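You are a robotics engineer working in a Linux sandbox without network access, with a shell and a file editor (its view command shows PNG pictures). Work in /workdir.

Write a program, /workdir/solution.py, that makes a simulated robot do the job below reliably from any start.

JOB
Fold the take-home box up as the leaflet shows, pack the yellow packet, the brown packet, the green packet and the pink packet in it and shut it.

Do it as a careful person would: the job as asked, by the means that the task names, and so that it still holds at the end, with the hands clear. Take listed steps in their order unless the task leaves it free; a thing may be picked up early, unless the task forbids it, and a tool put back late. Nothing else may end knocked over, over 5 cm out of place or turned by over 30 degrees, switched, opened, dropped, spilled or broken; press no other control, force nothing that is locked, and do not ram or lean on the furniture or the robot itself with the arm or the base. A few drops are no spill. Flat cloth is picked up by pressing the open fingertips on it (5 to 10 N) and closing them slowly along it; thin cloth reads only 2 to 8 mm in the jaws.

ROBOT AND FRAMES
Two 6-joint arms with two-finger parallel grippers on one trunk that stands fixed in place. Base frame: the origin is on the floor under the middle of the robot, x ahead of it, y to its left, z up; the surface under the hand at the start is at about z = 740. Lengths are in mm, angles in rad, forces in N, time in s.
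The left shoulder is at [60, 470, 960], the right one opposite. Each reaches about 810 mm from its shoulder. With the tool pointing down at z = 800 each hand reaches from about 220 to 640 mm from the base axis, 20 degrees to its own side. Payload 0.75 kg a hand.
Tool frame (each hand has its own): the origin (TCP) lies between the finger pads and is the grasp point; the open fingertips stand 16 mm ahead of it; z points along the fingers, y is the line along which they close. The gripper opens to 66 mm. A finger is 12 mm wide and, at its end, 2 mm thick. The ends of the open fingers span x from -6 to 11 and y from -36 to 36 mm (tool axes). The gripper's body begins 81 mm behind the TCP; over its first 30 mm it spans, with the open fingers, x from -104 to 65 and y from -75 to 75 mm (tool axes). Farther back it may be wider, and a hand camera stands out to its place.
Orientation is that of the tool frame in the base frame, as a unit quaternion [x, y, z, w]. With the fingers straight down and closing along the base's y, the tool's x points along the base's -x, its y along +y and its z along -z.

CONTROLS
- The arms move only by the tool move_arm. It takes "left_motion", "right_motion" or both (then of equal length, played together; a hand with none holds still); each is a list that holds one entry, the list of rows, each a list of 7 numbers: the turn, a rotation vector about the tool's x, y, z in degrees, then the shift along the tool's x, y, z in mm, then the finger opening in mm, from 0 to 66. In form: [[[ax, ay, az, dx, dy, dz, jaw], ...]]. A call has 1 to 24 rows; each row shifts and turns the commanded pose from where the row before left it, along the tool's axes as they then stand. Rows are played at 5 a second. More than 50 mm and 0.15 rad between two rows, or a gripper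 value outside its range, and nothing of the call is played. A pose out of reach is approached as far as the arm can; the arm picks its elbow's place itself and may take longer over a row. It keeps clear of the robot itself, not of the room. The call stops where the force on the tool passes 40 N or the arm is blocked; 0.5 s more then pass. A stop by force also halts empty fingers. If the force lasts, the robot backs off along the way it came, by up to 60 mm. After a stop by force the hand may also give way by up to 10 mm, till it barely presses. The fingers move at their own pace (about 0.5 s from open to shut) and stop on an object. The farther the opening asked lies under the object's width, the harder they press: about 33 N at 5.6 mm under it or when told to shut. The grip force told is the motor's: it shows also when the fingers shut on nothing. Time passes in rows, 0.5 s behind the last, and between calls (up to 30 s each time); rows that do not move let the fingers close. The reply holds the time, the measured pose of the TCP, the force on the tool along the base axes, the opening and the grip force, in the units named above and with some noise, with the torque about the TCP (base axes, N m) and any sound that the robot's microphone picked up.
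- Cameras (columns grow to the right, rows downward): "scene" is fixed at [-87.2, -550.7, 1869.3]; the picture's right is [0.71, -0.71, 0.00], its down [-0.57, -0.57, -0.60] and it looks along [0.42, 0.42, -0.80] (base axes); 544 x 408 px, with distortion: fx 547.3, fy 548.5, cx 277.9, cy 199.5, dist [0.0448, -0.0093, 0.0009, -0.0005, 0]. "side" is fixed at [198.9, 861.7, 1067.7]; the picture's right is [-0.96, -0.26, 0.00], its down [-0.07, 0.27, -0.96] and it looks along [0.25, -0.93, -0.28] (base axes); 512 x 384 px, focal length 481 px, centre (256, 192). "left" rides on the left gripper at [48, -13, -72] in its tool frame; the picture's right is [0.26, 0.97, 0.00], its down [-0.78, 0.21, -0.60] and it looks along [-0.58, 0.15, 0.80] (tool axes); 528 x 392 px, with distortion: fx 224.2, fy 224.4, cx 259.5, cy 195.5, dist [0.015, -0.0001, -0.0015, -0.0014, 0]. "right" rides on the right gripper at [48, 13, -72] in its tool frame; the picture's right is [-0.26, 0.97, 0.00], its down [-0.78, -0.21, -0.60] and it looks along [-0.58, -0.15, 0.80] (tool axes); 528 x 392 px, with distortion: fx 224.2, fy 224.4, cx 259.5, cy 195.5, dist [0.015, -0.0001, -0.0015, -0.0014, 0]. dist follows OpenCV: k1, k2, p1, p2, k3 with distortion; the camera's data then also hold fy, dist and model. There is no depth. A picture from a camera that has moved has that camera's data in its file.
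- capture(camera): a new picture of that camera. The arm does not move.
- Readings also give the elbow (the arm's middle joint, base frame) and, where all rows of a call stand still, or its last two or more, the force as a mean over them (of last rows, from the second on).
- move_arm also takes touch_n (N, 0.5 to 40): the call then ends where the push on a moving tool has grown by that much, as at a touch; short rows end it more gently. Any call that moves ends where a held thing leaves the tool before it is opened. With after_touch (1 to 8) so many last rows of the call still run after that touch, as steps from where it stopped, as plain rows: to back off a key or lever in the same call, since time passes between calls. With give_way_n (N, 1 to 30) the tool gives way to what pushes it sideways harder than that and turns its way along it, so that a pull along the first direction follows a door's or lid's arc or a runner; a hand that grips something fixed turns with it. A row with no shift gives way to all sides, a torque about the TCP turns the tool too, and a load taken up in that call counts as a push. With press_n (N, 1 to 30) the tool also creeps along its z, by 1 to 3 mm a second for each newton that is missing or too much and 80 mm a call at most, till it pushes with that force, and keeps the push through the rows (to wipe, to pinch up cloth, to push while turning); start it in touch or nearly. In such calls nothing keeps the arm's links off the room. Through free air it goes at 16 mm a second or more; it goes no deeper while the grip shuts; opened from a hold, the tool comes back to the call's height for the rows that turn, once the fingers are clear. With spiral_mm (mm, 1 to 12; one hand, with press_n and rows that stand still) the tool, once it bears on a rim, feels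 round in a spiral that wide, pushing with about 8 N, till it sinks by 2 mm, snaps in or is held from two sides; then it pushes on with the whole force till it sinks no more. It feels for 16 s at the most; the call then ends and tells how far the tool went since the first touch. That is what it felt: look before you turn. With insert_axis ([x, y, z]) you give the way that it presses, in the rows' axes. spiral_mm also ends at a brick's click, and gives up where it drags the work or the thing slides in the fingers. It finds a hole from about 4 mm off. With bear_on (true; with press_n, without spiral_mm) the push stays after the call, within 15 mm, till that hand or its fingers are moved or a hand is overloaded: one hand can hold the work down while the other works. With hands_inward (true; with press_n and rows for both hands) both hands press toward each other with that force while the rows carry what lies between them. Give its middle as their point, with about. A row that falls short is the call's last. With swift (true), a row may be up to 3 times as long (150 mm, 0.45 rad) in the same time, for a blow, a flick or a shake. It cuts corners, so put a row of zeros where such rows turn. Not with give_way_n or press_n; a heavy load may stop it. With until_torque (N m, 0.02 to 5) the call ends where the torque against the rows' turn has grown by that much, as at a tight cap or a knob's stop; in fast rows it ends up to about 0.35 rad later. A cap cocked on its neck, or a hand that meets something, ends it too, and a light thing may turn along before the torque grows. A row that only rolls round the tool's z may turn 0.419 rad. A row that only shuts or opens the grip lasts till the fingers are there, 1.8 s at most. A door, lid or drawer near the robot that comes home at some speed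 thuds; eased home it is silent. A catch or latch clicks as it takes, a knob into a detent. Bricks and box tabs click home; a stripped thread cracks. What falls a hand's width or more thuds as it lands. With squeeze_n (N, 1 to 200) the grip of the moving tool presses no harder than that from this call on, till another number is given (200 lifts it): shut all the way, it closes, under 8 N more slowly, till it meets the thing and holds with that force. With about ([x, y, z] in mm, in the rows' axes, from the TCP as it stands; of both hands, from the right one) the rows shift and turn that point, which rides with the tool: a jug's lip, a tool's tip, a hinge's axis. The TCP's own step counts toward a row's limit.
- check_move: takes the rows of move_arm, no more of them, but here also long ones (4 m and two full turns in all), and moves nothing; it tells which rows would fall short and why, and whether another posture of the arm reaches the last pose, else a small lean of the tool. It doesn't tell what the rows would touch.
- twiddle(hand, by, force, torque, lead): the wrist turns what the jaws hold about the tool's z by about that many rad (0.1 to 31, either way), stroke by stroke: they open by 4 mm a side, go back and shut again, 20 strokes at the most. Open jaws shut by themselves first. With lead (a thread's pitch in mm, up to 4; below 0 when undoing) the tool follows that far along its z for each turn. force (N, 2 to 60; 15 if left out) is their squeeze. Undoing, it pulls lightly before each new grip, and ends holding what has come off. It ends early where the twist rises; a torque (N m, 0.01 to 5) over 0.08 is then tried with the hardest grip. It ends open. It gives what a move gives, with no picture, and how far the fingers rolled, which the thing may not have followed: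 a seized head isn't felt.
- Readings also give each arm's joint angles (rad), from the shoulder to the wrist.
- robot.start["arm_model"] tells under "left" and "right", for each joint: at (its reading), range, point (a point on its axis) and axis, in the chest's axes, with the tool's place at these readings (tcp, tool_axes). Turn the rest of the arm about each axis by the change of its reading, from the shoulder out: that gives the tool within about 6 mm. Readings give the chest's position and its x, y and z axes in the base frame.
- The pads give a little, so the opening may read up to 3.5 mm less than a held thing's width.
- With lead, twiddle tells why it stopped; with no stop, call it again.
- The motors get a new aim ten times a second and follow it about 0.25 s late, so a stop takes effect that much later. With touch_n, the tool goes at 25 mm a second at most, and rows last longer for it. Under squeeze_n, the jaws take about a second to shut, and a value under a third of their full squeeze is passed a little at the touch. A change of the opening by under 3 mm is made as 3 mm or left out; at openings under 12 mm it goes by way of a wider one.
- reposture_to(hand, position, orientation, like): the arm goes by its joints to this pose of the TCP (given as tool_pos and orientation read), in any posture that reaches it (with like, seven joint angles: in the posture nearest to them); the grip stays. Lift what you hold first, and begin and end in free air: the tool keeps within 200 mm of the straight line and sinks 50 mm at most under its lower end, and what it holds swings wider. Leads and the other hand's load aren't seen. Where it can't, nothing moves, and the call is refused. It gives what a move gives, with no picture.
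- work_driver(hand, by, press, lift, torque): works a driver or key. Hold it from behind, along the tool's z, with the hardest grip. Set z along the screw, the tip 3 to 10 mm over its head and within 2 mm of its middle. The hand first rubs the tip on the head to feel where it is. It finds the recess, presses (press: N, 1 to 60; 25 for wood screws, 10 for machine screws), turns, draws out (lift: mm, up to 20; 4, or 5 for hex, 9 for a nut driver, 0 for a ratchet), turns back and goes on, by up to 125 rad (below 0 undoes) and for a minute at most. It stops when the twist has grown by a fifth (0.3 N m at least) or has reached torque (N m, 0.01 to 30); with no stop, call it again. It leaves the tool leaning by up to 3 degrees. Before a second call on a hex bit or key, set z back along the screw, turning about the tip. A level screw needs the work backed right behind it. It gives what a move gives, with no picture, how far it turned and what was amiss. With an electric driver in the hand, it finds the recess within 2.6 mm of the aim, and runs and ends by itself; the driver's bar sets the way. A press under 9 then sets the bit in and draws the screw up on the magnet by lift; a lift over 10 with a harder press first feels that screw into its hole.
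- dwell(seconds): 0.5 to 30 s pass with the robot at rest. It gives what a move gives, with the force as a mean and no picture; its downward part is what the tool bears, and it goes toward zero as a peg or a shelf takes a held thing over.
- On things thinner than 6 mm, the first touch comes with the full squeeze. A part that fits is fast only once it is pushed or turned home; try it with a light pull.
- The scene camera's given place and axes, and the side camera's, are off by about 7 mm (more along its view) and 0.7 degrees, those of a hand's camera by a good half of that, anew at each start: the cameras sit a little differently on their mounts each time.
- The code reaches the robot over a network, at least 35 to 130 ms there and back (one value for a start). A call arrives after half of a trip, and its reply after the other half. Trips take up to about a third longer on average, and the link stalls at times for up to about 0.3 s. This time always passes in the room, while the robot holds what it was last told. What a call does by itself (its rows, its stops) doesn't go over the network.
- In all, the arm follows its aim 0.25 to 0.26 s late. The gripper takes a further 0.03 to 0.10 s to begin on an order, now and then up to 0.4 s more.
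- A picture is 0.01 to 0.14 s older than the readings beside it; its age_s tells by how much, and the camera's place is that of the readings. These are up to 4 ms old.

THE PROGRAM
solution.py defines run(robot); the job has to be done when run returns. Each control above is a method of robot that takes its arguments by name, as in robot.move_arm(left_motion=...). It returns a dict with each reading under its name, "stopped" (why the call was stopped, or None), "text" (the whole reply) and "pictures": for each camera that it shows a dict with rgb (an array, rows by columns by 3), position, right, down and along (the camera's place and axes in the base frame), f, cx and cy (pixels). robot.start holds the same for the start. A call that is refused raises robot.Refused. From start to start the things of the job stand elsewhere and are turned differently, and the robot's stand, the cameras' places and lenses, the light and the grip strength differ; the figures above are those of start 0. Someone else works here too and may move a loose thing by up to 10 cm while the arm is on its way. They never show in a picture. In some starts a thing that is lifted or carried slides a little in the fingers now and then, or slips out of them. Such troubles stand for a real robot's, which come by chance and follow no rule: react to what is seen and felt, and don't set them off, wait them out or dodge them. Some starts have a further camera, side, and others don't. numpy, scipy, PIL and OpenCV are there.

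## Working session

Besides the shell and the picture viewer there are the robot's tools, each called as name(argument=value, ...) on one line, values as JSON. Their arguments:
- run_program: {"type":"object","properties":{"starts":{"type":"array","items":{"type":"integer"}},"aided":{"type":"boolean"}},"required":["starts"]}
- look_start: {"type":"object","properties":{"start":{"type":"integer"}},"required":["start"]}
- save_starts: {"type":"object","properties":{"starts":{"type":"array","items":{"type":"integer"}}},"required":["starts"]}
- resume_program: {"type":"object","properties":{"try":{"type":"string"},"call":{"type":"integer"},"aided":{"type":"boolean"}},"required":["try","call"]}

Start 0 reads:
clock: 0.0
left_tool_pos: [351.9, 36.6, 1020.0]
left_orientation: [0.001, 1.0, 0.006, -0.004]
left_force: [-0.6, 0.1, -0.4]
left_ft_torque: [-0.01, -0.03, 0.01]
left_grip_width: 66.0
left_grasp_force: 0.1
left_joint angles: [0.977, 0.663, 0.0, 0.707, 0.0, 1.787, 0.976]
left_elbow: [189.0, 277.9, 1160.1]
right_tool_pos: [345.2, -287.3, 1028.2]
right_orientation: [-0.001, 1.0, -0.003, -0.005]
right_force: [-0.2, -0.4, 0.3]
right_ft_torque: [-0.03, -0.05, 0.02]
right_grip_width: 66.0
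right_grasp_force: 0.0
right_joint angles: [0.569, -0.056, 0.0, 1.742, 0.002, 1.466, 0.565]
right_elbow: [95.9, -447.0, 1263.0]
chest position: [-0.2, 0.1, 960.0]
chest axes: [[1.0, 0.0, 0.0], [0.0, 1.0, 0.0], [0.0, 0.0, 1.0]]
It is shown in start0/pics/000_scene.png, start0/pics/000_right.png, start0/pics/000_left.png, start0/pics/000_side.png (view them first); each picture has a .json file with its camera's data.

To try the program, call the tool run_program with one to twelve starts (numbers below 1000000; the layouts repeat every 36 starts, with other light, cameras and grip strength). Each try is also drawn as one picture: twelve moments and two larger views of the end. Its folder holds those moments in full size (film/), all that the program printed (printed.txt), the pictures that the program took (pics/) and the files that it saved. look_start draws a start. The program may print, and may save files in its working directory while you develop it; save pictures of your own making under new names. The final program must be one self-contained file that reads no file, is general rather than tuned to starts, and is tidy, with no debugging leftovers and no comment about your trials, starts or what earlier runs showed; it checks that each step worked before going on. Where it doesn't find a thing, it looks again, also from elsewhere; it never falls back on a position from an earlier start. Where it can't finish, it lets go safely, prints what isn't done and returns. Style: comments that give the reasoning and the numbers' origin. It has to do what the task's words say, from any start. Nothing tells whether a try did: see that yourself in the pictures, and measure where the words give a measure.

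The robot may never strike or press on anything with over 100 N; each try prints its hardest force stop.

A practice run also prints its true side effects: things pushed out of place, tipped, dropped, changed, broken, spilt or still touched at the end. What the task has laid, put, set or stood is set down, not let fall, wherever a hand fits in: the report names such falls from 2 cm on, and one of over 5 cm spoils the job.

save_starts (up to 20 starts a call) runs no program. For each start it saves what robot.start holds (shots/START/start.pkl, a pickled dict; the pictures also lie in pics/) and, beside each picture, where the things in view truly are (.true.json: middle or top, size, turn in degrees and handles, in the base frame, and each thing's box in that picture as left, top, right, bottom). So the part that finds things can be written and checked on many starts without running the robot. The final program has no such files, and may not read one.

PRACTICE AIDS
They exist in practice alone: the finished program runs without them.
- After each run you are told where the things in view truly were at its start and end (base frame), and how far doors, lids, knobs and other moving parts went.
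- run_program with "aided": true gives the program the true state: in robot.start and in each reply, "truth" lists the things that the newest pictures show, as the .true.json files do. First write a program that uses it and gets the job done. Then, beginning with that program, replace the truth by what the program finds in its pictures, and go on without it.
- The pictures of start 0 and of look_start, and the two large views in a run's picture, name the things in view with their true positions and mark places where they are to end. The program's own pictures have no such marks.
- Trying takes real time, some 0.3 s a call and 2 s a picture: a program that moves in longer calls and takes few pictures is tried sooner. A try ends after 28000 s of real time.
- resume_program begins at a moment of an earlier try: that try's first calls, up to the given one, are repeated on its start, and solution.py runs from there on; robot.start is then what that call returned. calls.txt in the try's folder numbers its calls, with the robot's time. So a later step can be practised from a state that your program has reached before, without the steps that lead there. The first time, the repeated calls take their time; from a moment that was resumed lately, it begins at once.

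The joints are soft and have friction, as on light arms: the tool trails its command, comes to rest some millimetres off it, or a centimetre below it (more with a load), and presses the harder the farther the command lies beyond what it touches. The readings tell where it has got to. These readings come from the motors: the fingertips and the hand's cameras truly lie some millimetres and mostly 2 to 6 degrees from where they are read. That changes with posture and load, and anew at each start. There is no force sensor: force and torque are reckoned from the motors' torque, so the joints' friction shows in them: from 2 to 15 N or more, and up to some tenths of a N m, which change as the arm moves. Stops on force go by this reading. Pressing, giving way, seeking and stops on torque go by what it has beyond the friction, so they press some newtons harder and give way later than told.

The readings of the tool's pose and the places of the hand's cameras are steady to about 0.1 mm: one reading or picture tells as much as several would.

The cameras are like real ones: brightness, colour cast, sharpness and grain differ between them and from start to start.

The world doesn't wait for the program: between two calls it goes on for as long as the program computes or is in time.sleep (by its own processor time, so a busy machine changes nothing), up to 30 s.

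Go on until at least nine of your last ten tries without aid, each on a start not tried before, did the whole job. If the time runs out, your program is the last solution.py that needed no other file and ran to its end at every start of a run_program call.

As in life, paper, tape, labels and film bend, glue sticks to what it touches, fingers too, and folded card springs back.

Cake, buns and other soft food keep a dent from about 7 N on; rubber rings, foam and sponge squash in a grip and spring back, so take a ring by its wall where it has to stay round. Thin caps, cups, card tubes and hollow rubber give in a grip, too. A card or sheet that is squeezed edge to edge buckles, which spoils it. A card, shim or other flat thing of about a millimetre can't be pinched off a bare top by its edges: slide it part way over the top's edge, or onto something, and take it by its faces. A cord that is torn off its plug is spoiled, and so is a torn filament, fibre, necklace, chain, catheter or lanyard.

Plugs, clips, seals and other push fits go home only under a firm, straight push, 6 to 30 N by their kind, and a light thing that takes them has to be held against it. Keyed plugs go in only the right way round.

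```bash
cd /workdir; ls -laR . | head -60; for f in start0/pics/*.json; do echo $f; cat $f; echo; done; nproc; free -g; python3 -V
```

```text
.:
total 16
drwxr-xr-x  4 agent agent 4096 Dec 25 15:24 .
drwxr-xr-x 22 root  root  4096 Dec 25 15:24 ..
drwxr-xr-x  2 agent agent 4096 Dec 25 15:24 pics
drwxr-xr-x  3 agent agent 4096 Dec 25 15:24 start0

./pics:
total 8
drwxr-xr-x 2 agent agent 4096 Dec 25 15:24 .
drwxr-xr-x 4 agent agent 4096 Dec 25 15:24 ..

./start0:
total 12
drwxr-xr-x 3 agent agent 4096 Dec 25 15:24 .
drwxr-xr-x 4 agent agent 4096 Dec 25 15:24 ..
drwxr-xr-x 2 agent agent 4096 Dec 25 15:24 pics

./start0/pics:
total 1224
drwxr-xr-x 2 agent agent   4096 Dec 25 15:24 .
drwxr-xr-x 3 agent agent   4096 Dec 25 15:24 ..
-rw-r--r-- 1 agent agent    273 Jan  1  1970 000_left.json
-rw-r--r-- 1 agent agent 331658 Jan  1  1970 000_left.png
-rw-r--r-- 1 agent agent    277 Jan  1  1970 000_right.json
-rw-r--r-- 1 agent agent 301231 Jan  1  1970 000_right.png
-rw-r--r-- 1 agent agent    276 Jan  1  1970 000_scene.json
-rw-r--r-- 1 agent agent 315287 Jan  1  1970 000_scene.png
-rw-r--r-- 1 agent agent    197 Jan  1  1970 000_side.json
-rw-r--r-- 1 agent agent 275432 Jan  1  1970 000_side.png
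start0/pics/000_left.json
{"position": [304.3, 23.6, 1092.7], "right": [-0.2552, 0.9668, 0.0136], "down": [0.7804, 0.1976, 0.5931], "along": [0.5707, 0.1619, -0.805], "f": 224.2, "cx": 259.5, "cy": 195.5, "fy": 224.4, "dist": [0.015, -0.0001, -0.0015, -0.0014, 0], "model": "radial", "age_s": 0.044}
start0/pics/000_right.json
{"position": [298.0, -274.7, 1101.9], "right": [0.2535, 0.9673, -0.0068], "down": [0.7816, -0.2006, 0.5905], "along": [0.5698, -0.1551, -0.807], "f": 224.2, "cx": 259.5, "cy": 195.5, "fy": 224.4, "dist": [0.015, -0.0001, -0.0015, -0.0014, 0], "model": "radial", "age_s": 0.023}
start0/pics/000_scene.json
{"position": [-87.2, -550.7, 1869.3], "right": [0.7076, -0.7066, 0.0], "down": [-0.5677, -0.5686, -0.5953], "along": [0.4206, 0.4212, -0.8035], "f": 547.3, "cx": 277.9, "cy": 199.5, "fy": 548.5, "dist": [0.0448, -0.0093, 0.0009, -0.0005, 0], "model": "radial", "age_s": 0.038}
start0/pics/000_side.json
{"position": [198.9, 861.7, 1067.7], "right": [-0.9646, -0.2639, 0.0], "down": [-0.0737, 0.2694, -0.9602], "along": [0.2534, -0.9262, -0.2793], "f": 480.9, "cx": 256.0, "cy": 192.0, "age_s": 0.069}
2
               total        used        free      shared  buff/cache   available
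Mem:               3           0           3           0           0           3
Swap:              0           0           0
Python 3.13.15
```

View /workdir/start0/pics/000_scene.png

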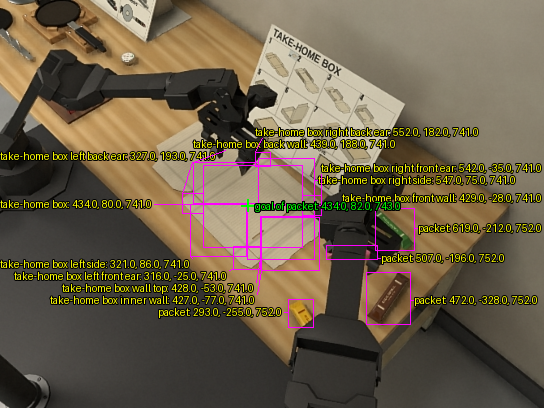

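View /workdir/start0/pics/000_right.png

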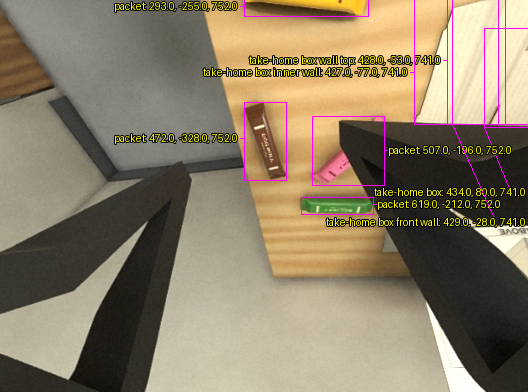

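View /workdir/start0/pics/000_left.png

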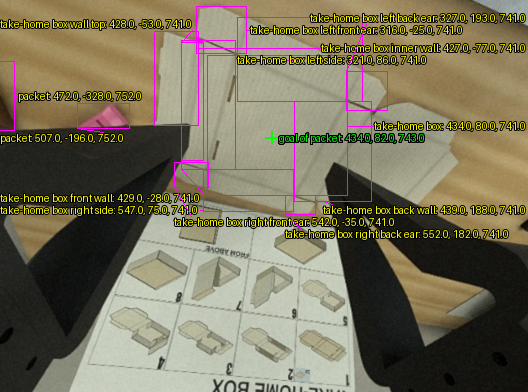

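View /workdir/start0/pics/000_side.png

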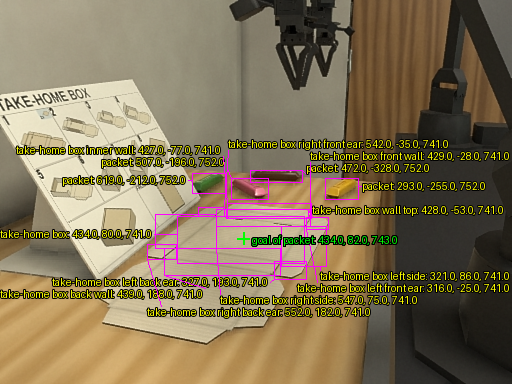

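save_starts(starts=[0,1,2,3,4,5,6,7,8,9,10,11,12,13,14,15,16,17,18,19])

```text
shots/0: start.pkl, pics/000_scene.true.json, pics/000_right.true.json, pics/000_left.true.json, pics/000_side.true.json
shots/1: start.pkl, pics/000_scene.true.json, pics/000_right.true.json, pics/000_left.true.json, pics/000_side.true.json
shots/2: start.pkl, pics/000_scene.true.json, pics/000_right.true.json, pics/000_left.true.json, pics/000_side.true.json
shots/3: start.pkl, pics/000_scene.true.json, pics/000_right.true.json, pics/000_left.true.json, pics/000_side.true.json
shots/4: start.pkl, pics/000_scene.true.json, pics/000_right.true.json, pics/000_left.true.json, pics/000_side.true.json
shots/5: start.pkl, pics/000_scene.true.json, pics/000_right.true.json, pics/000_left.true.json, pics/000_side.true.json
shots/6: start.pkl, pics/000_scene.true.json, pics/000_right.true.json, pics/000_left.true.json, pics/000_side.true.json
shots/7: start.pkl, pics/000_scene.true.json, pics/000_right.true.json, pics/000_left.true.json, pics/000_side.true.json
shots/8: start.pkl, pics/000_scene.true.json, pics/000_right.true.json, pics/000_left.true.json, pics/000_side.true.json
shots/9: start.pkl, pics/000_scene.true.json, pics/000_right.true.json, pics/000_left.true.json, pics/000_side.true.json
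shots/10: start.pkl, pics/000_scene.true.json, pics/000_right.true.json, pics/000_left.true.json, pics/000_side.true.json
shots/11: start.pkl, pics/000_scene.true.json, pics/000_right.true.json, pics/000_left.true.json, pics/000_side.true.json
shots/12: start.pkl, pics/000_scene.true.json, pics/000_right.true.json, pics/000_left.true.json, pics/000_side.true.json
shots/13: start.pkl, pics/000_scene.true.json, pics/000_right.true.json, pics/000_left.true.json, pics/000_side.true.json
shots/14: start.pkl, pics/000_scene.true.json, pics/000_right.true.json, pics/000_left.true.json, pics/000_side.true.json
shots/15: start.pkl, pics/000_scene.true.json, pics/000_right.true.json, pics/000_left.true.json, pics/000_side.true.json
shots/16: start.pkl, pics/000_scene.true.json, pics/000_right.true.json, pics/000_left.true.json, pics/000_side.true.json
shots/17: start.pkl, pics/000_scene.true.json, pics/000_right.true.json, pics/000_left.true.json, pics/000_side.true.json
shots/18: start.pkl, pics/000_scene.true.json, pics/000_right.true.json, pics/000_left.true.json, pics/000_side.true.json
shots/19: start.pkl, pics/000_scene.true.json, pics/000_right.true.json, pics/000_left.true.json, pics/000_side.true.json
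```

save_starts(starts=[20,21,22,23,24,25,26,27,28,29,30,31,32,33,34,35])

```text
shots/20: start.pkl, pics/000_scene.true.json, pics/000_right.true.json, pics/000_left.true.json, pics/000_side.true.json
shots/21: start.pkl, pics/000_scene.true.json, pics/000_right.true.json, pics/000_left.true.json, pics/000_side.true.json
shots/22: start.pkl, pics/000_scene.true.json, pics/000_right.true.json, pics/000_left.true.json, pics/000_side.true.json
shots/23: start.pkl, pics/000_scene.true.json, pics/000_right.true.json, pics/000_left.true.json, pics/000_side.true.json
shots/24: start.pkl, pics/000_scene.true.json, pics/000_right.true.json, pics/000_left.true.json, pics/000_side.true.json
shots/25: start.pkl, pics/000_scene.true.json, pics/000_right.true.json, pics/000_left.true.json, pics/000_side.true.json
shots/26: start.pkl, pics/000_scene.true.json, pics/000_right.true.json, pics/000_left.true.json, pics/000_side.true.json
shots/27: start.pkl, pics/000_scene.true.json, pics/000_right.true.json, pics/000_left.true.json, pics/000_side.true.json
shots/28: start.pkl, pics/000_scene.true.json, pics/000_right.true.json, pics/000_left.true.json, pics/000_side.true.json
shots/29: start.pkl, pics/000_scene.true.json, pics/000_right.true.json, pics/000_left.true.json, pics/000_side.true.json
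shots/30: start.pkl, pics/000_scene.true.json, pics/000_right.true.json, pics/000_left.true.json, pics/000_side.true.json
shots/31: start.pkl, pics/000_scene.true.json, pics/000_right.true.json, pics/000_left.true.json, pics/000_side.true.json
shots/32: start.pkl, pics/000_scene.true.json, pics/000_right.true.json, pics/000_left.true.json, pics/000_side.true.json
shots/33: start.pkl, pics/000_scene.true.json, pics/000_right.true.json, pics/000_left.true.json, pics/000_side.true.json
shots/34: start.pkl, pics/000_scene.true.json, pics/000_right.true.json, pics/000_left.true.json, pics/000_side.true.json
shots/35: start.pkl, pics/000_scene.true.json, pics/000_right.true.json, pics/000_left.true.json, pics/000_side.true.json
```

```bash
cd /workdir; ls -la shots/0 shots/0/pics; cat shots/0/pics/000_scene.true.json; echo; python3 -c "
import pickle,pprint
d=pickle.load(open('shots/0/start.pkl','rb'))
for k,v in d.items():
    if k=='pictures':
        for c,p in v.items(): print(c,{a:(b if a!='rgb' else b.shape) for a,b in p.items()})
    else: print(k); pprint.pprint(v,width=200)
"; pip list 2>/dev/null
```

```text
shots/0:
total 2460
drwxr-xr-x  3 agent agent    4096 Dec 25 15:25 .
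drwxr-xr-x 38 agent agent    4096 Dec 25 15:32 ..
drwxr-xr-x  2 agent agent    4096 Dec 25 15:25 pics
-rw-r--r--  1 agent agent 2502920 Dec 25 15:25 start.pkl

shots/0/pics:
total 1204
drwxr-xr-x 2 agent agent   4096 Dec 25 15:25 .
drwxr-xr-x 3 agent agent   4096 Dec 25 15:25 ..
-rw-r--r-- 1 agent agent    273 Jan  1  1970 000_left.json
-rw-r--r-- 1 agent agent 321216 Jan  1  1970 000_left.png
-rw-r--r-- 1 agent agent   3234 Jan  1  1970 000_left.true.json
-rw-r--r-- 1 agent agent    277 Jan  1  1970 000_right.json
-rw-r--r-- 1 agent agent 306866 Jan  1  1970 000_right.png
-rw-r--r-- 1 agent agent   3096 Jan  1  1970 000_right.true.json
-rw-r--r-- 1 agent agent    276 Jan  1  1970 000_scene.json
-rw-r--r-- 1 agent agent 301684 Jan  1  1970 000_scene.png
-rw-r--r-- 1 agent agent   3304 Jan  1  1970 000_scene.true.json
-rw-r--r-- 1 agent agent    197 Jan  1  1970 000_side.json
-rw-r--r-- 1 agent agent 255538 Jan  1  1970 000_side.png
-rw-r--r-- 1 agent agent   3304 Jan  1  1970 000_side.true.json
{"time_s": 0.0, "things": [{"name": "take-home box", "centre": [434.0, 80.0, 741.0], "size": [183.0, 173.0, 3.0], "yaw": -3.0, "tilt": 0, "foot_top_z": [740.0, 743.0], "box": [203, 165, 302, 247]}, {"name": "packet", "centre": [293.0, -255.0, 752.0], "size": [136.0, 30.0, 24.0], "yaw": -106.0, "tilt": 0, "foot_top_z": [740.0, 764.0], "box": [288, 299, 313, 327]}, {"name": "take-home box inside", "top": [434.0, 82.0, 743.0], "size": [156.0, 136.0], "yaw": -3.0}, {"name": "packet", "centre": [472.0, -328.0, 752.0], "size": [136.0, 30.0, 24.0], "yaw": 8.0, "tilt": 0, "foot_top_z": [740.0, 764.0], "box": [366, 272, 410, 324]}, {"name": "packet", "centre": [619.0, -212.0, 752.0], "size": [136.0, 30.0, 24.0], "yaw": -97.0, "tilt": 0, "foot_top_z": [740.0, 764.0], "box": [375, 208, 414,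 250]}, {"name": "packet", "centre": [507.0, -196.0, 752.0], "size": [136.0, 30.0, 24.0], "yaw": -46.0, "tilt": 0, "foot_top_z": [740.0, 764.0], "box": [326, 245, 377, 259]}, {"name": "take-home box left side", "centre": [321.0, 86.0, 741.0], "moves": "turns", "axis": [0.05, 1.0, 0.0], "pivot": [343.0, 84.0, 741.0], "now": 0.0, "shut_open": [90.0, 0.0], "box": [190, 204, 246, 256]}, {"name": "take-home box left front ear", "centre": [316.0, -25.0, 741.0], "handles": [[324.0, -46.0, 741.0]], "moves": "turns", "axis": [-1.0, 0.05, 0.0], "pivot": [317.0, 2.0, 741.0], "now": -0.0, "shut_open": [90.0, 0.0], "box": [233, 246, 260, 269]}, {"name": "take-home box front wall", "centre": [429.0, -28.0, 741.0], "moves": "turns", "axis": [-1.0, 0.05, 0.0], "pivot": [430.0, -6.0, 741.0], "now": -0.0, "shut_open": [90.0, 0.0], "box": [247, 205, 314, 259]}, {"name": "take-home box wall top", "centre": [428.0, -53.0, 741.0], "moves": "turns", "axis": [-1.0, 0.05, 0.0], "pivot": [428.0, -49.0, 741.0], "now": -0.0, "shut_open": [90.0, 0.0], "box": [260, 216, 314, 259]}, {"name": "take-home box inner wall", "centre": [427.0, -77.0, 741.0], "handles": [[426.0, -90.0, 741.0]], "moves": "turns", "axis": [-1.0, 0.05, 0.0], "pivot": [428.0, -56.0, 741.0], "now": 0.0, "shut_open": [90.0, 0.0], "box": [261, 217, 319, 270]}, {"name": "take-home box left back ear", "centre": [327.0, 193.0, 741.0], "handles": [[336.0, 211.0, 741.0]], "moves": "turns", "axis": [1.0, -0.05, 0.0], "pivot": [325.0, 169.0, 741.0], "now": 0.0, "shut_open": [90.0, 0.0], "box": [182, 193, 203, 213]}, {"name": "take-home box back wall", "centre": [439.0, 188.0, 741.0], "moves": "turns", "axis": [1.0, -0.05, 0.0], "pivot": [438.0, 167.0, 741.0], "now": -0.0, "shut_open": [90.0, 0.0], "box": [193, 162, 258, 203]}, {"name": "take-home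 box right side", "centre": [547.0, 75.0, 741.0], "moves": "turns", "axis": [-0.05, -1.0, 0.0], "pivot": [526.0, 76.0, 741.0], "now": 0.0, "shut_open": [90.0, 0.0], "box": [258, 158, 314, 204]}, {"name": "take-home box right front ear", "centre": [542.0, -35.0, 741.0], "handles": [[537.0, -56.0, 741.0]], "moves": "turns", "axis": [-1.0, 0.05, 0.0], "pivot": [544.0, -8.0, 741.0], "now": -0.0, "shut_open": [90.0, 0.0], "box": [302, 195, 321, 215]}, {"name": "take-home box right back ear", "centre": [552.0, 182.0, 741.0], "handles": [[549.0, 201.0, 741.0]], "moves": "turns", "axis": [1.0, -0.05, 0.0], "pivot": [552.0, 158.0, 741.0], "now": 0.0, "shut_open": [90.0, 0.0], "box": [255, 152, 270, 166]}]}
stopped
None
text
('clock: 0.0\n'
 'left_tool_pos: [351.9, 36.6, 1020.0]\n'
 'left_orientation: [0.001, 1.0, 0.006, -0.004]\n'
 'left_force: [-0.6, 0.1, -0.4]\n'
 'left_ft_torque: [-0.01, -0.03, 0.01]\n'
 'left_grip_width: 66.0\n'
 'left_grasp_force: 0.1\n'
 'left_joint angles: [0.977, 0.663, 0.0, 0.707, 0.0, 1.787, 0.976]\n'
 'left_elbow: [189.0, 277.9, 1160.1]\n'
 'right_tool_pos: [345.2, -287.3, 1028.2]\n'
 'right_orientation: [-0.001, 1.0, -0.003, -0.005]\n'
 'right_force: [-0.2, -0.4, 0.3]\n'
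 'right_ft_torque: [-0.03, -0.05, 0.02]\n'
 'right_grip_width: 66.0\n'
 'right_grasp_force: 0.0\n'
 'right_joint angles: [0.569, -0.056, 0.0, 1.742, 0.002, 1.466, 0.565]\n'
 'right_elbow: [95.9, -447.0, 1263.0]\n'
 'chest position: [-0.2, 0.1, 960.0]\n'
 'chest axes: [[1.0, 0.0, 0.0], [0.0, 1.0, 0.0], [0.0, 0.0, 1.0]]')
clock
0.0
left_tool_pos
[351.9, 36.6, 1020.0]
left_orientation
[0.001, 1.0, 0.006, -0.004]
left_force
[-0.6, 0.1, -0.4]
left_ft_torque
[-0.01, -0.03, 0.01]
left_grip_width
66.0
left_grasp_force
0.1
left_joint angles
[0.977, 0.663, 0.0, 0.707, 0.0, 1.787, 0.976]
left_elbow
[189.0, 277.9, 1160.1]
right_tool_pos
[345.2, -287.3, 1028.2]
right_orientation
[-0.001, 1.0, -0.003, -0.005]
right_force
[-0.2, -0.4, 0.3]
right_ft_torque
[-0.03, -0.05, 0.02]
right_grip_width
66.0
right_grasp_force
0.0
right_joint angles
[0.569, -0.056, 0.0, 1.742, 0.002, 1.466, 0.565]
right_elbow
[95.9, -447.0, 1263.0]
chest position
[-0.2, 0.1, 960.0]
chest axes
[[1.0, 0.0, 0.0], [0.0, 1.0, 0.0], [0.0, 0.0, 1.0]]
scene {'position': array([ -87.2, -550.7, 1869.3]), 'right': array([ 0.7076, -0.7066,  0.    ]), 'down': array([-0.5677, -0.5686, -0.5953]), 'along': array([ 0.4206,  0.4212, -0.8035]), 'f': 547.3, 'cx': 277.9, 'cy': 199.5, 'fy': 548.5, 'dist': array([ 0.0448, -0.0093,  0.0009, -0.0005,  0.    ]), 'model': 'radial', 'age_s': 0.038, 'rgb': (408, 544, 3)}
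right {'position': array([ 298. , -274.7, 1101.9]), 'right': array([ 0.2535,  0.9673, -0.0068]), 'down': array([ 0.7816, -0.2006,  0.5905]), 'along': array([ 0.5698, -0.1551, -0.807 ]), 'f': 224.2, 'cx': 259.5, 'cy': 195.5, 'fy': 224.4, 'dist': array([ 0.015 , -0.0001, -0.0015, -0.0014,  0.    ]), 'model': 'radial', 'age_s': 0.023, 'rgb': (392, 528, 3)}
left {'position': array([ 304.3,   23.6, 1092.7]), 'right': array([-0.2552,  0.9668,  0.0136]), 'down': array([0.7804, 0.1976, 0.5931]), 'along': array([ 0.5707,  0.1619, -0.805 ]), 'f': 224.2, 'cx': 259.5, 'cy': 195.5, 'fy': 224.4, 'dist': array([ 0.015 , -0.0001, -0.0015, -0.0014,  0.    ]), 'model': 'radial', 'age_s': 0.044, 'rgb': (392, 528, 3)}
side {'position': array([ 198.9,  861.7, 1067.7]), 'right': array([-0.9646, -0.2639,  0.    ]), 'down': array([-0.0737,  0.2694, -0.9602]), 'along': array([ 0.2534, -0.9262, -0.2793]), 'f': 480.9, 'cx': 256.0, 'cy': 192.0, 'age_s': 0.069, 'rgb': (384, 512, 3)}
arm_model
{'left': {'at': [0.97738, 0.6627, 0.0, 0.70773, 0.00087, 1.78634, 0.97546],
          'axis': [[0.0, 0.0, -1.0], [0.829, 0.5592, 0.0], [0.0, 0.0, 0.0], [0.829, 0.5592, 0.0], [-0.548, 0.8124, -0.199], [0.8291, 0.5591, -0.0008], [0.0092, -0.0122, 0.9999]],
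          'point': [[60.0, 470.0, -48.1], [60.0, 470.0, 0.0], [60.0, 470.0, 0.0], [189.5, 278.1, 199.9], [299.1, 115.6, 239.7], [353.9, 34.3, 259.6], [352.9, 35.6, 154.8]],
          'range': [[-3.05433, 3.05433], [-1.81514, 1.22173], [0.0, 0.0], [0.03491, 3.10669], [-3.05433, 3.05433], [-1.8326, 2.19911], [-3.05433, 3.05433]],
          'slides': [False, False, False, False, False, False, False],
          'tcp': [352.1, 36.8, 59.9],
          'tool_axes': [[-1.0, 0.0012, 0.0084], [0.0013, 0.9999, 0.0122], [-0.0084, 0.0122, -0.9999]]},
 'right': {'at': [0.56863, -0.05533, 0.0, 1.74236, 0.00192, 1.46608, 0.56584],
           'axis': [[0.0, 0.0, 1.0], [-0.5385, 0.8426, 0.0], [0.0, 0.0, 0.0], [-0.5385, 0.8426, 0.0], [0.8369, 0.5349, -0.116], [-0.5383, 0.8427, 0.0019], [-0.0108, -0.0046, -0.9999]],
           'point': [[60.0, -470.0, -48.0], [60.0, -470.0, 0.0], [60.0, -470.0, 0.0], [96.1, -446.9, 302.8], [263.5, -339.9, 279.6], [347.2, -286.5, 268.0], [346.1, -286.9, 163.3]],
           'range': [[-3.05433, 3.05433], [-1.81514, 1.22173], [0.0, 0.0], [0.03491, 3.10669], [-3.05433, 3.05433], [-1.8326, 2.19911], [-3.05433, 3.05433]],
           'slides': [False, False, False, False, False, False, False],
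           'tcp': [345.1, -287.4, 68.3],
           'tool_axes': [[-0.9999, -0.0018, 0.01], [-0.0019, 1.0, -0.0046], [-0.01, -0.0046, -0.9999]]}}
```

```bash
cd /workdir; mkdir -p v; python3 -c "
from PIL import Image
import numpy as np
for s in [0]:
  for c in ['scene','left','side','right']:
    im=Image.open(f'shots/{s}/pics/000_{c}.png')
    if c=='left': im=im.rotate(180)
    im.resize((im.width*3,im.height*3),Image.LANCZOS).save(f'v/{c}.png')
"; python3 -c "import scipy,cv2,numpy;print(scipy.__version__,cv2.__version__,numpy.__version__)"; python3 -c "import matplotlib"; python3 -c "import mujoco"; python3 -c "import numba"; which gcc g++
```

```text
1.16.1 4.12.0 2.3.5Traceback (most recent call last):
  File "<string>", line 1, in <module>
    import matplotlib
ModuleNotFoundError: No module named 'matplotlib'
Traceback (most recent call last):
  File "<string>", line 1, in <module>
    import numba
ModuleNotFoundError: No module named 'numba'
which: no gcc in (/usr/local/sbin:/usr/local/bin:/usr/sbin:/usr/bin:/sbin:/bin)
which: no g++ in (/usr/local/sbin:/usr/local/bin:/usr/sbin:/usr/bin:/sbin:/bin)
```

View /workdir/v/scene.png

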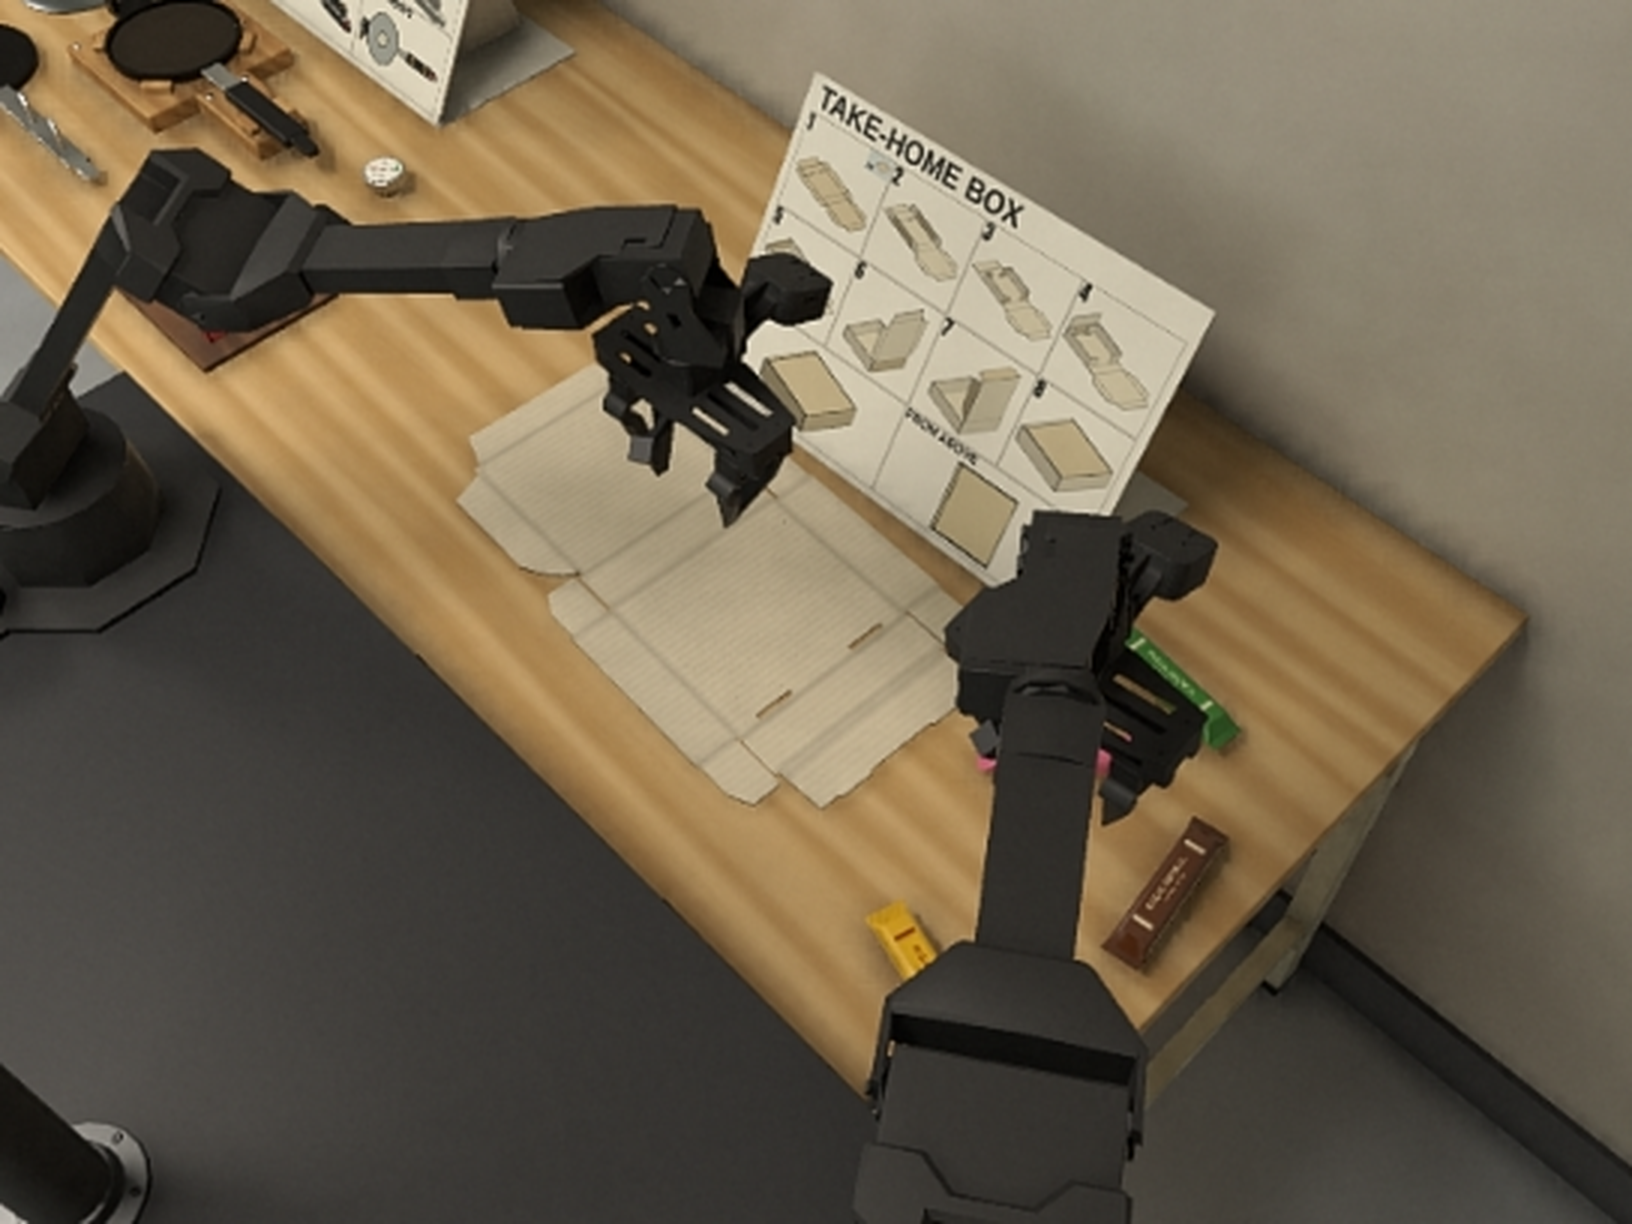

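View /workdir/v/left.png

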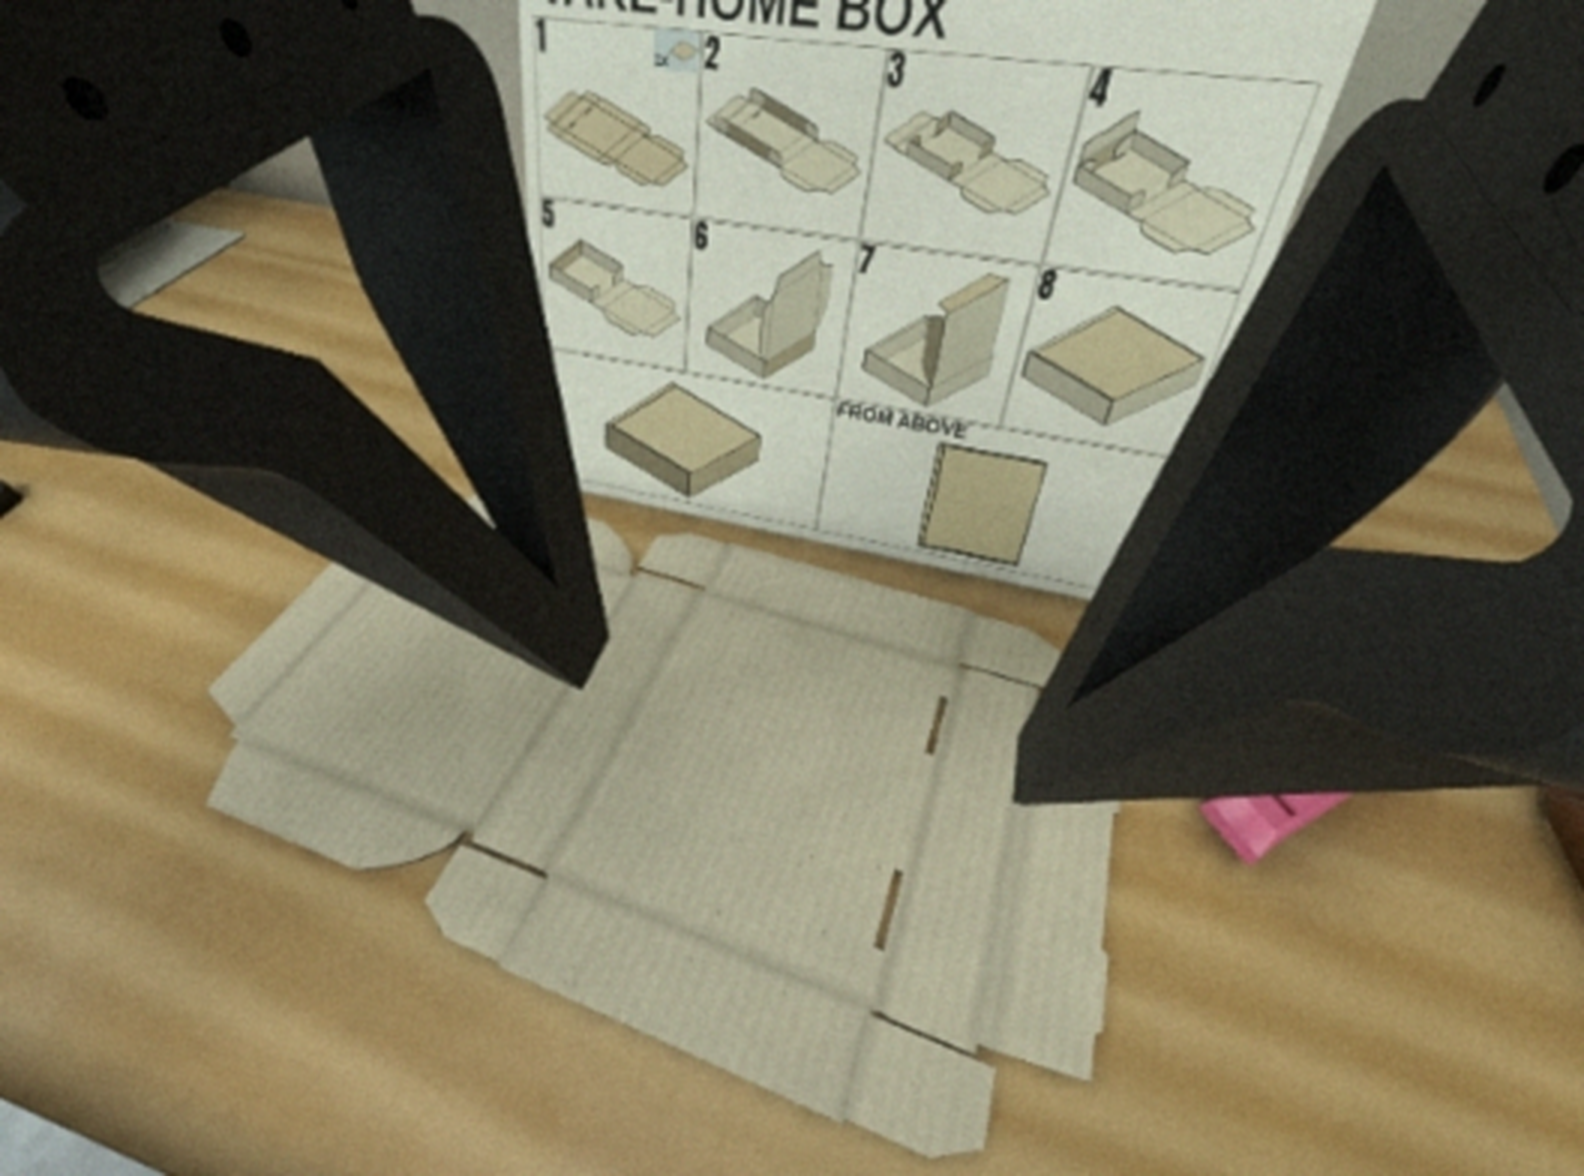

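View /workdir/v/side.png

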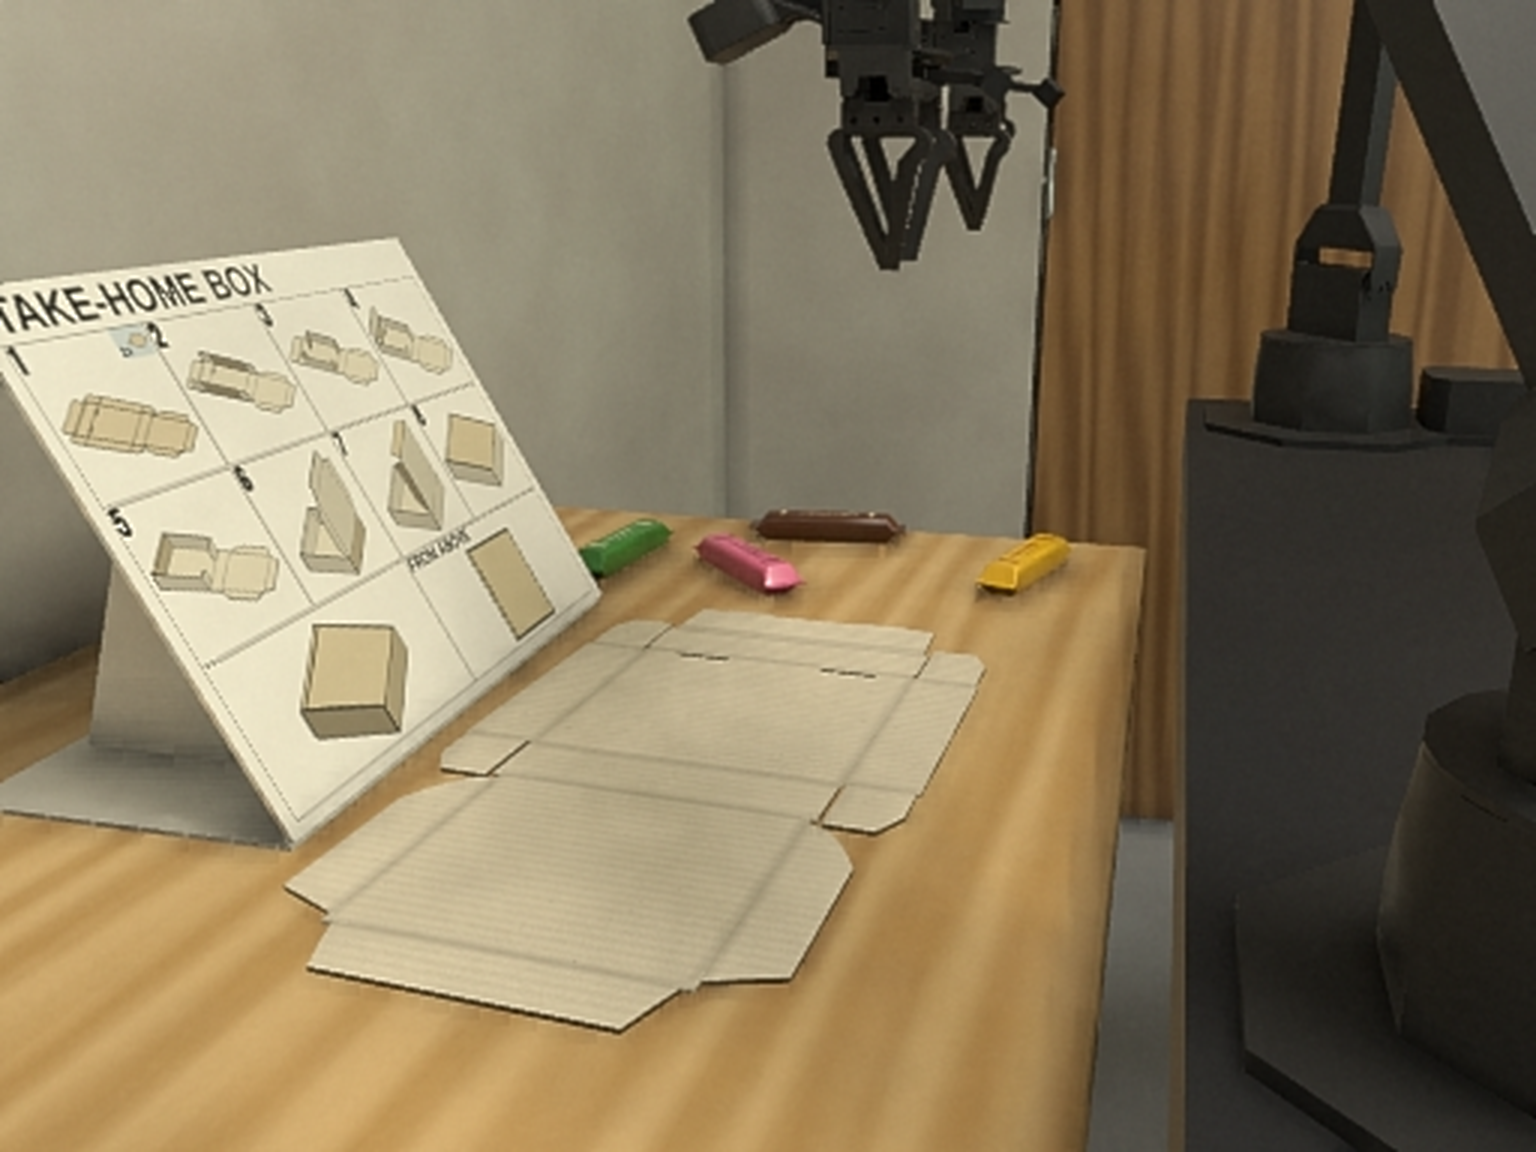

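```bash
cd /workdir; python3 -c "import mujoco; print(mujoco.__version__)"; python3 - <<'E'
import json,pickle,numpy as np
for s in range(36):
    t=json.load(open(f'shots/{s}/pics/000_scene.true.json'))['things']
    d=pickle.load(open(f'shots/{s}/start.pkl','rb'))
    b=[x for x in t if x['name']=='take-home box'][0]
    ps=[(x['centre'][:2],x['yaw'],x['size']) for x in t if x['name']=='packet']
    print(s,b['centre'],b['size'],b['yaw'],list(d['pictures']),[(int(p[0][0]),int(p[0][1]),int(p[1])) for p in ps],set(tuple(p[2]) for p in ps), set(x['name'] for x in t if 'take-home' not in x['name'] and x['name']!='packet'))
from PIL import Image
for k in range(3):
    W=Image.new('RGB',(544*4,408*3))
    for i in range(12):
        W.paste(Image.open(f'shots/{k*12+i}/pics/000_scene.png'),(544*(i%4),408*(i//4)))
    W.save(f'v/m{k}.png')
E
```

```text
3.10.0
0 [434.0, 80.0, 741.0] [183.0, 173.0, 3.0] -3.0 ['scene', 'right', 'left', 'side'] [(293, -255, -106), (472, -328, 8), (619, -212, -97), (507, -196, -46)] {(136.0, 30.0, 24.0)} set()
1 [487.0, 174.0, 742.0] [183.0, 173.0, 3.0] 22.0 ['scene', 'right', 'left', 'side'] [(403, -132, 56), (477, -256, 7), (603, -50, -9), (642, -233, -43)] {(136.0, 30.0, 24.0)} set()
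2 [465.0, 201.0, 741.0] [183.0, 173.0, 3.0] 9.0 ['scene', 'right', 'left', 'side'] [(291, -172, -93), (395, -141, 58), (484, -114, -85), (620, -207, -23)] {(136.0, 30.0, 24.0)} set()
3 [365.0, 58.0, 742.0] [183.0, 173.0, 3.0] -2.0 ['scene', 'right', 'left', 'side'] [(273, -216, -79), (385, -184, -80), (472, -220, -82), (602, -143, 8)] {(136.0, 30.0, 24.0)} set()
4 [410.0, 18.0, 741.0] [183.0, 173.0, 3.0] -13.0 ['scene', 'right', 'left', 'side'] [(335, -197, -43), (651, -268, 81), (486, -258, 91), (561, -261, -85)] {(136.0, 30.0, 24.0)} set()
5 [420.0, 38.0, 741.0] [183.0, 173.0, 3.0] -19.0 ['scene', 'right', 'left', 'side'] [(328, -280, -86), (406, -271, -73), (555, -318, 161), (651, -178, 158)] {(136.0, 30.0, 24.0)} set()
6 [509.0, 229.0, 742.0] [183.0, 173.0, 3.0] 21.0 ['scene', 'right', 'left', 'side'] [(388, -196, -103), (523, -49, 44), (661, -213, 104), (515, -179, -34)] {(136.0, 30.0, 24.0)} set()
7 [417.0, 167.0, 742.0] [183.0, 173.0, 3.0] -12.0 ['scene', 'right', 'left', 'side'] [(335, -136, -76), (462, -149, 65), (558, -37, 87), (603, -203, 3)] {(136.0, 30.0, 24.0)} set()
8 [418.0, 69.0, 742.0] [183.0, 173.0, 3.0] 12.0 ['scene', 'right', 'left', 'side'] [(299, -254, -105), (386, -222, -79), (566, -208, -90), (484, -195, -105)] {(136.0, 30.0, 24.0)} set()
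9 [374.0, 64.0, 741.0] [183.0, 173.0, 3.0] 9.0 ['scene', 'right', 'left', 'side'] [(311, -146, -93), (568, -7, -79), (409, -226, -79), (551, -269, -17)] {(136.0, 30.0, 24.0)} set()
10 [476.0, 150.0, 741.0] [183.0, 173.0, 3.0] 2.0 ['scene', 'right', 'left', 'side'] [(381, -138, -49), (709, -204, -95), (573, -124, -12), (599, -241, 79)] {(136.0, 30.0, 24.0)} set()
11 [337.0, 132.0, 742.0] [183.0, 173.0, 3.0] 1.0 ['scene', 'right', 'left', 'side'] [(299, -215, -88), (625, -150, 16), (467, -195, -82), (620, -302, 168)] {(136.0, 30.0, 24.0)} set()
12 [405.0, 101.0, 742.0] [183.0, 173.0, 3.0] -4.0 ['scene', 'right', 'left', 'side'] [(300, -185, -100), (456, -198, 90), (550, -82, 70), (643, -242, -49)] {(136.0, 30.0, 24.0)} set()
13 [482.0, 165.0, 741.0] [183.0, 173.0, 3.0] 11.0 ['scene', 'right', 'left', 'side'] [(328, -241, -99), (393, -147, -96), (477, -147, -84), (565, -108, 103)] {(136.0, 30.0, 24.0)} set()
14 [355.0, 68.0, 741.0] [183.0, 173.0, 3.0] -26.0 ['scene', 'right', 'left', 'side'] [(273, -223, -85), (368, -226, -82), (598, -240, 81), (483, -278, 0)] {(136.0, 30.0, 24.0)} set()
15 [430.0, 148.0, 741.0] [183.0, 173.0, 3.0] 25.0 ['scene', 'right', 'left', 'side'] [(326, -170, -70), (419, -155, -78), (560, -88, -9), (572, -168, -10)] {(136.0, 30.0, 24.0)} set()
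16 [445.0, 35.0, 741.0] [183.0, 173.0, 3.0] -3.0 ['scene', 'right', 'left', 'side'] [(361, -191, -117), (337, -320, 179), (443, -235, -90), (524, -201, -121)] {(136.0, 30.0, 24.0)} set()
17 [421.0, 106.0, 741.0] [183.0, 173.0, 3.0] -12.0 ['scene', 'right', 'left', 'side'] [(312, -153, 104), (559, -153, -91), (493, -135, -89), (646, -153, 106)] {(136.0, 30.0, 24.0)} set()
18 [384.0, -4.0, 741.0] [183.0, 173.0, 3.0] -4.0 ['scene', 'right', 'left', 'side'] [(295, -275, -87), (611, -213, 65), (407, -200, 147), (518, -262, -101)] {(136.0, 30.0, 24.0)} set()
19 [405.0, 61.0, 742.0] [183.0, 173.0, 3.0] 6.0 ['scene', 'right', 'left', 'side'] [(414, -310, -65), (279, -321, -93), (328, -194, -174), (535, -212, -46)] {(136.0, 30.0, 24.0)} set()
20 [392.0, 44.0, 741.0] [183.0, 173.0, 3.0] 4.0 ['scene', 'right', 'left', 'side'] [(287, -279, 111), (634, -286, 125), (405, -251, 139), (524, -243, -102)] {(136.0, 30.0, 24.0)} set()
21 [380.0, 170.0, 742.0] [183.0, 173.0, 3.0] 8.0 ['scene', 'right', 'left', 'side'] [(290, -170, -111), (380, -223, -76), (475, -117, -93), (584, -160, 111)] {(136.0, 30.0, 24.0)} set()
22 [427.0, 50.0, 741.0] [183.0, 173.0, 3.0] -12.0 ['scene', 'right', 'left', 'side'] [(309, -151, 92), (399, -266, -73), (606, -234, 103), (506, -240, 74)] {(136.0, 30.0, 24.0)} set()
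23 [448.0, 146.0, 742.0] [183.0, 173.0, 3.0] -14.0 ['scene', 'right', 'left', 'side'] [(300, -123, -83), (390, -150, -62), (546, -128, -120), (641, -145, -98)] {(136.0, 30.0, 24.0)} set()
24 [459.0, 154.0, 742.0] [183.0, 173.0, 3.0] 19.0 ['scene', 'right', 'left', 'side'] [(425, -81, 4), (415, -190, -81), (535, -141, 81), (676, -177, 91)] {(136.0, 30.0, 24.0)} set()
25 [497.0, 193.0, 741.0] [183.0, 173.0, 3.0] 6.0 ['scene', 'right', 'left', 'side'] [(332, -127, -124), (424, -94, -98), (491, -124, -90), (555, -84, 91)] {(136.0, 30.0, 24.0)} set()
26 [354.0, 75.0, 741.0] [183.0, 173.0, 3.0] 5.0 ['scene', 'right', 'left', 'side'] [(329, -146, -90), (383, -187, -91), (438, -243, 90), (558, -193, -85)] {(136.0, 30.0, 24.0)} set()
27 [489.0, 206.0, 741.0] [183.0, 173.0, 3.0] 20.0 ['scene', 'right', 'left', 'side'] [(340, -56, -127), (432, -177, -83), (520, -98, -85), (640, -99, -164)] {(136.0, 30.0, 24.0)} set()
28 [422.0, 109.0, 741.0] [183.0, 173.0, 3.0] 16.0 ['scene', 'right', 'left', 'side'] [(342, -274, -63), (443, -288, -92), (520, -201, -77), (680, -226, 30)] {(136.0, 30.0, 24.0)} set()
29 [417.0, 67.0, 741.0] [183.0, 173.0, 3.0] -11.0 ['scene', 'right', 'left', 'side'] [(335, -285, -65), (706, -198, 88), (497, -137, -179), (547, -226, -144)] {(136.0, 30.0, 24.0)} set()
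30 [422.0, 157.0, 741.0] [183.0, 173.0, 3.0] 19.0 ['scene', 'right', 'left', 'side'] [(336, -171, -131), (423, -124, -90), (494, -119, -100), (667, -120, 46)] {(136.0, 30.0, 24.0)} set()
31 [483.0, 201.0, 742.0] [183.0, 173.0, 3.0] -12.0 ['scene', 'right', 'left', 'side'] [(422, -170, -102), (299, 3, -98), (580, -53, -97), (598, -189, 29)] {(136.0, 30.0, 24.0)} set()
32 [367.0, 197.0, 741.0] [183.0, 173.0, 3.0] 22.0 ['scene', 'right', 'left', 'side'] [(335, -88, -88), (395, -83, 93), (476, -86, 120), (586, -87, 70)] {(136.0, 30.0, 24.0)} set()
33 [395.0, 68.0, 741.0] [183.0, 173.0, 3.0] 7.0 ['scene', 'right', 'left', 'side'] [(289, -234, -115), (375, -189, -92), (619, -105, 82), (458, -209, 71)] {(136.0, 30.0, 24.0)} set()
34 [447.0, 12.0, 742.0] [183.0, 173.0, 3.0] -1.0 ['scene', 'right', 'left', 'side'] [(335, -294, -53), (433, -256, -93), (491, -272, -89), (638, -228, -172)] {(136.0, 30.0, 24.0)} set()
35 [390.0, 108.0, 741.0] [183.0, 173.0, 3.0] 30.0 ['scene', 'right', 'left', 'side'] [(285, -298, -107), (380, -165, 165), (569, -193, -142), (556, -330, -166)] {(136.0, 30.0, 24.0)} set()
```

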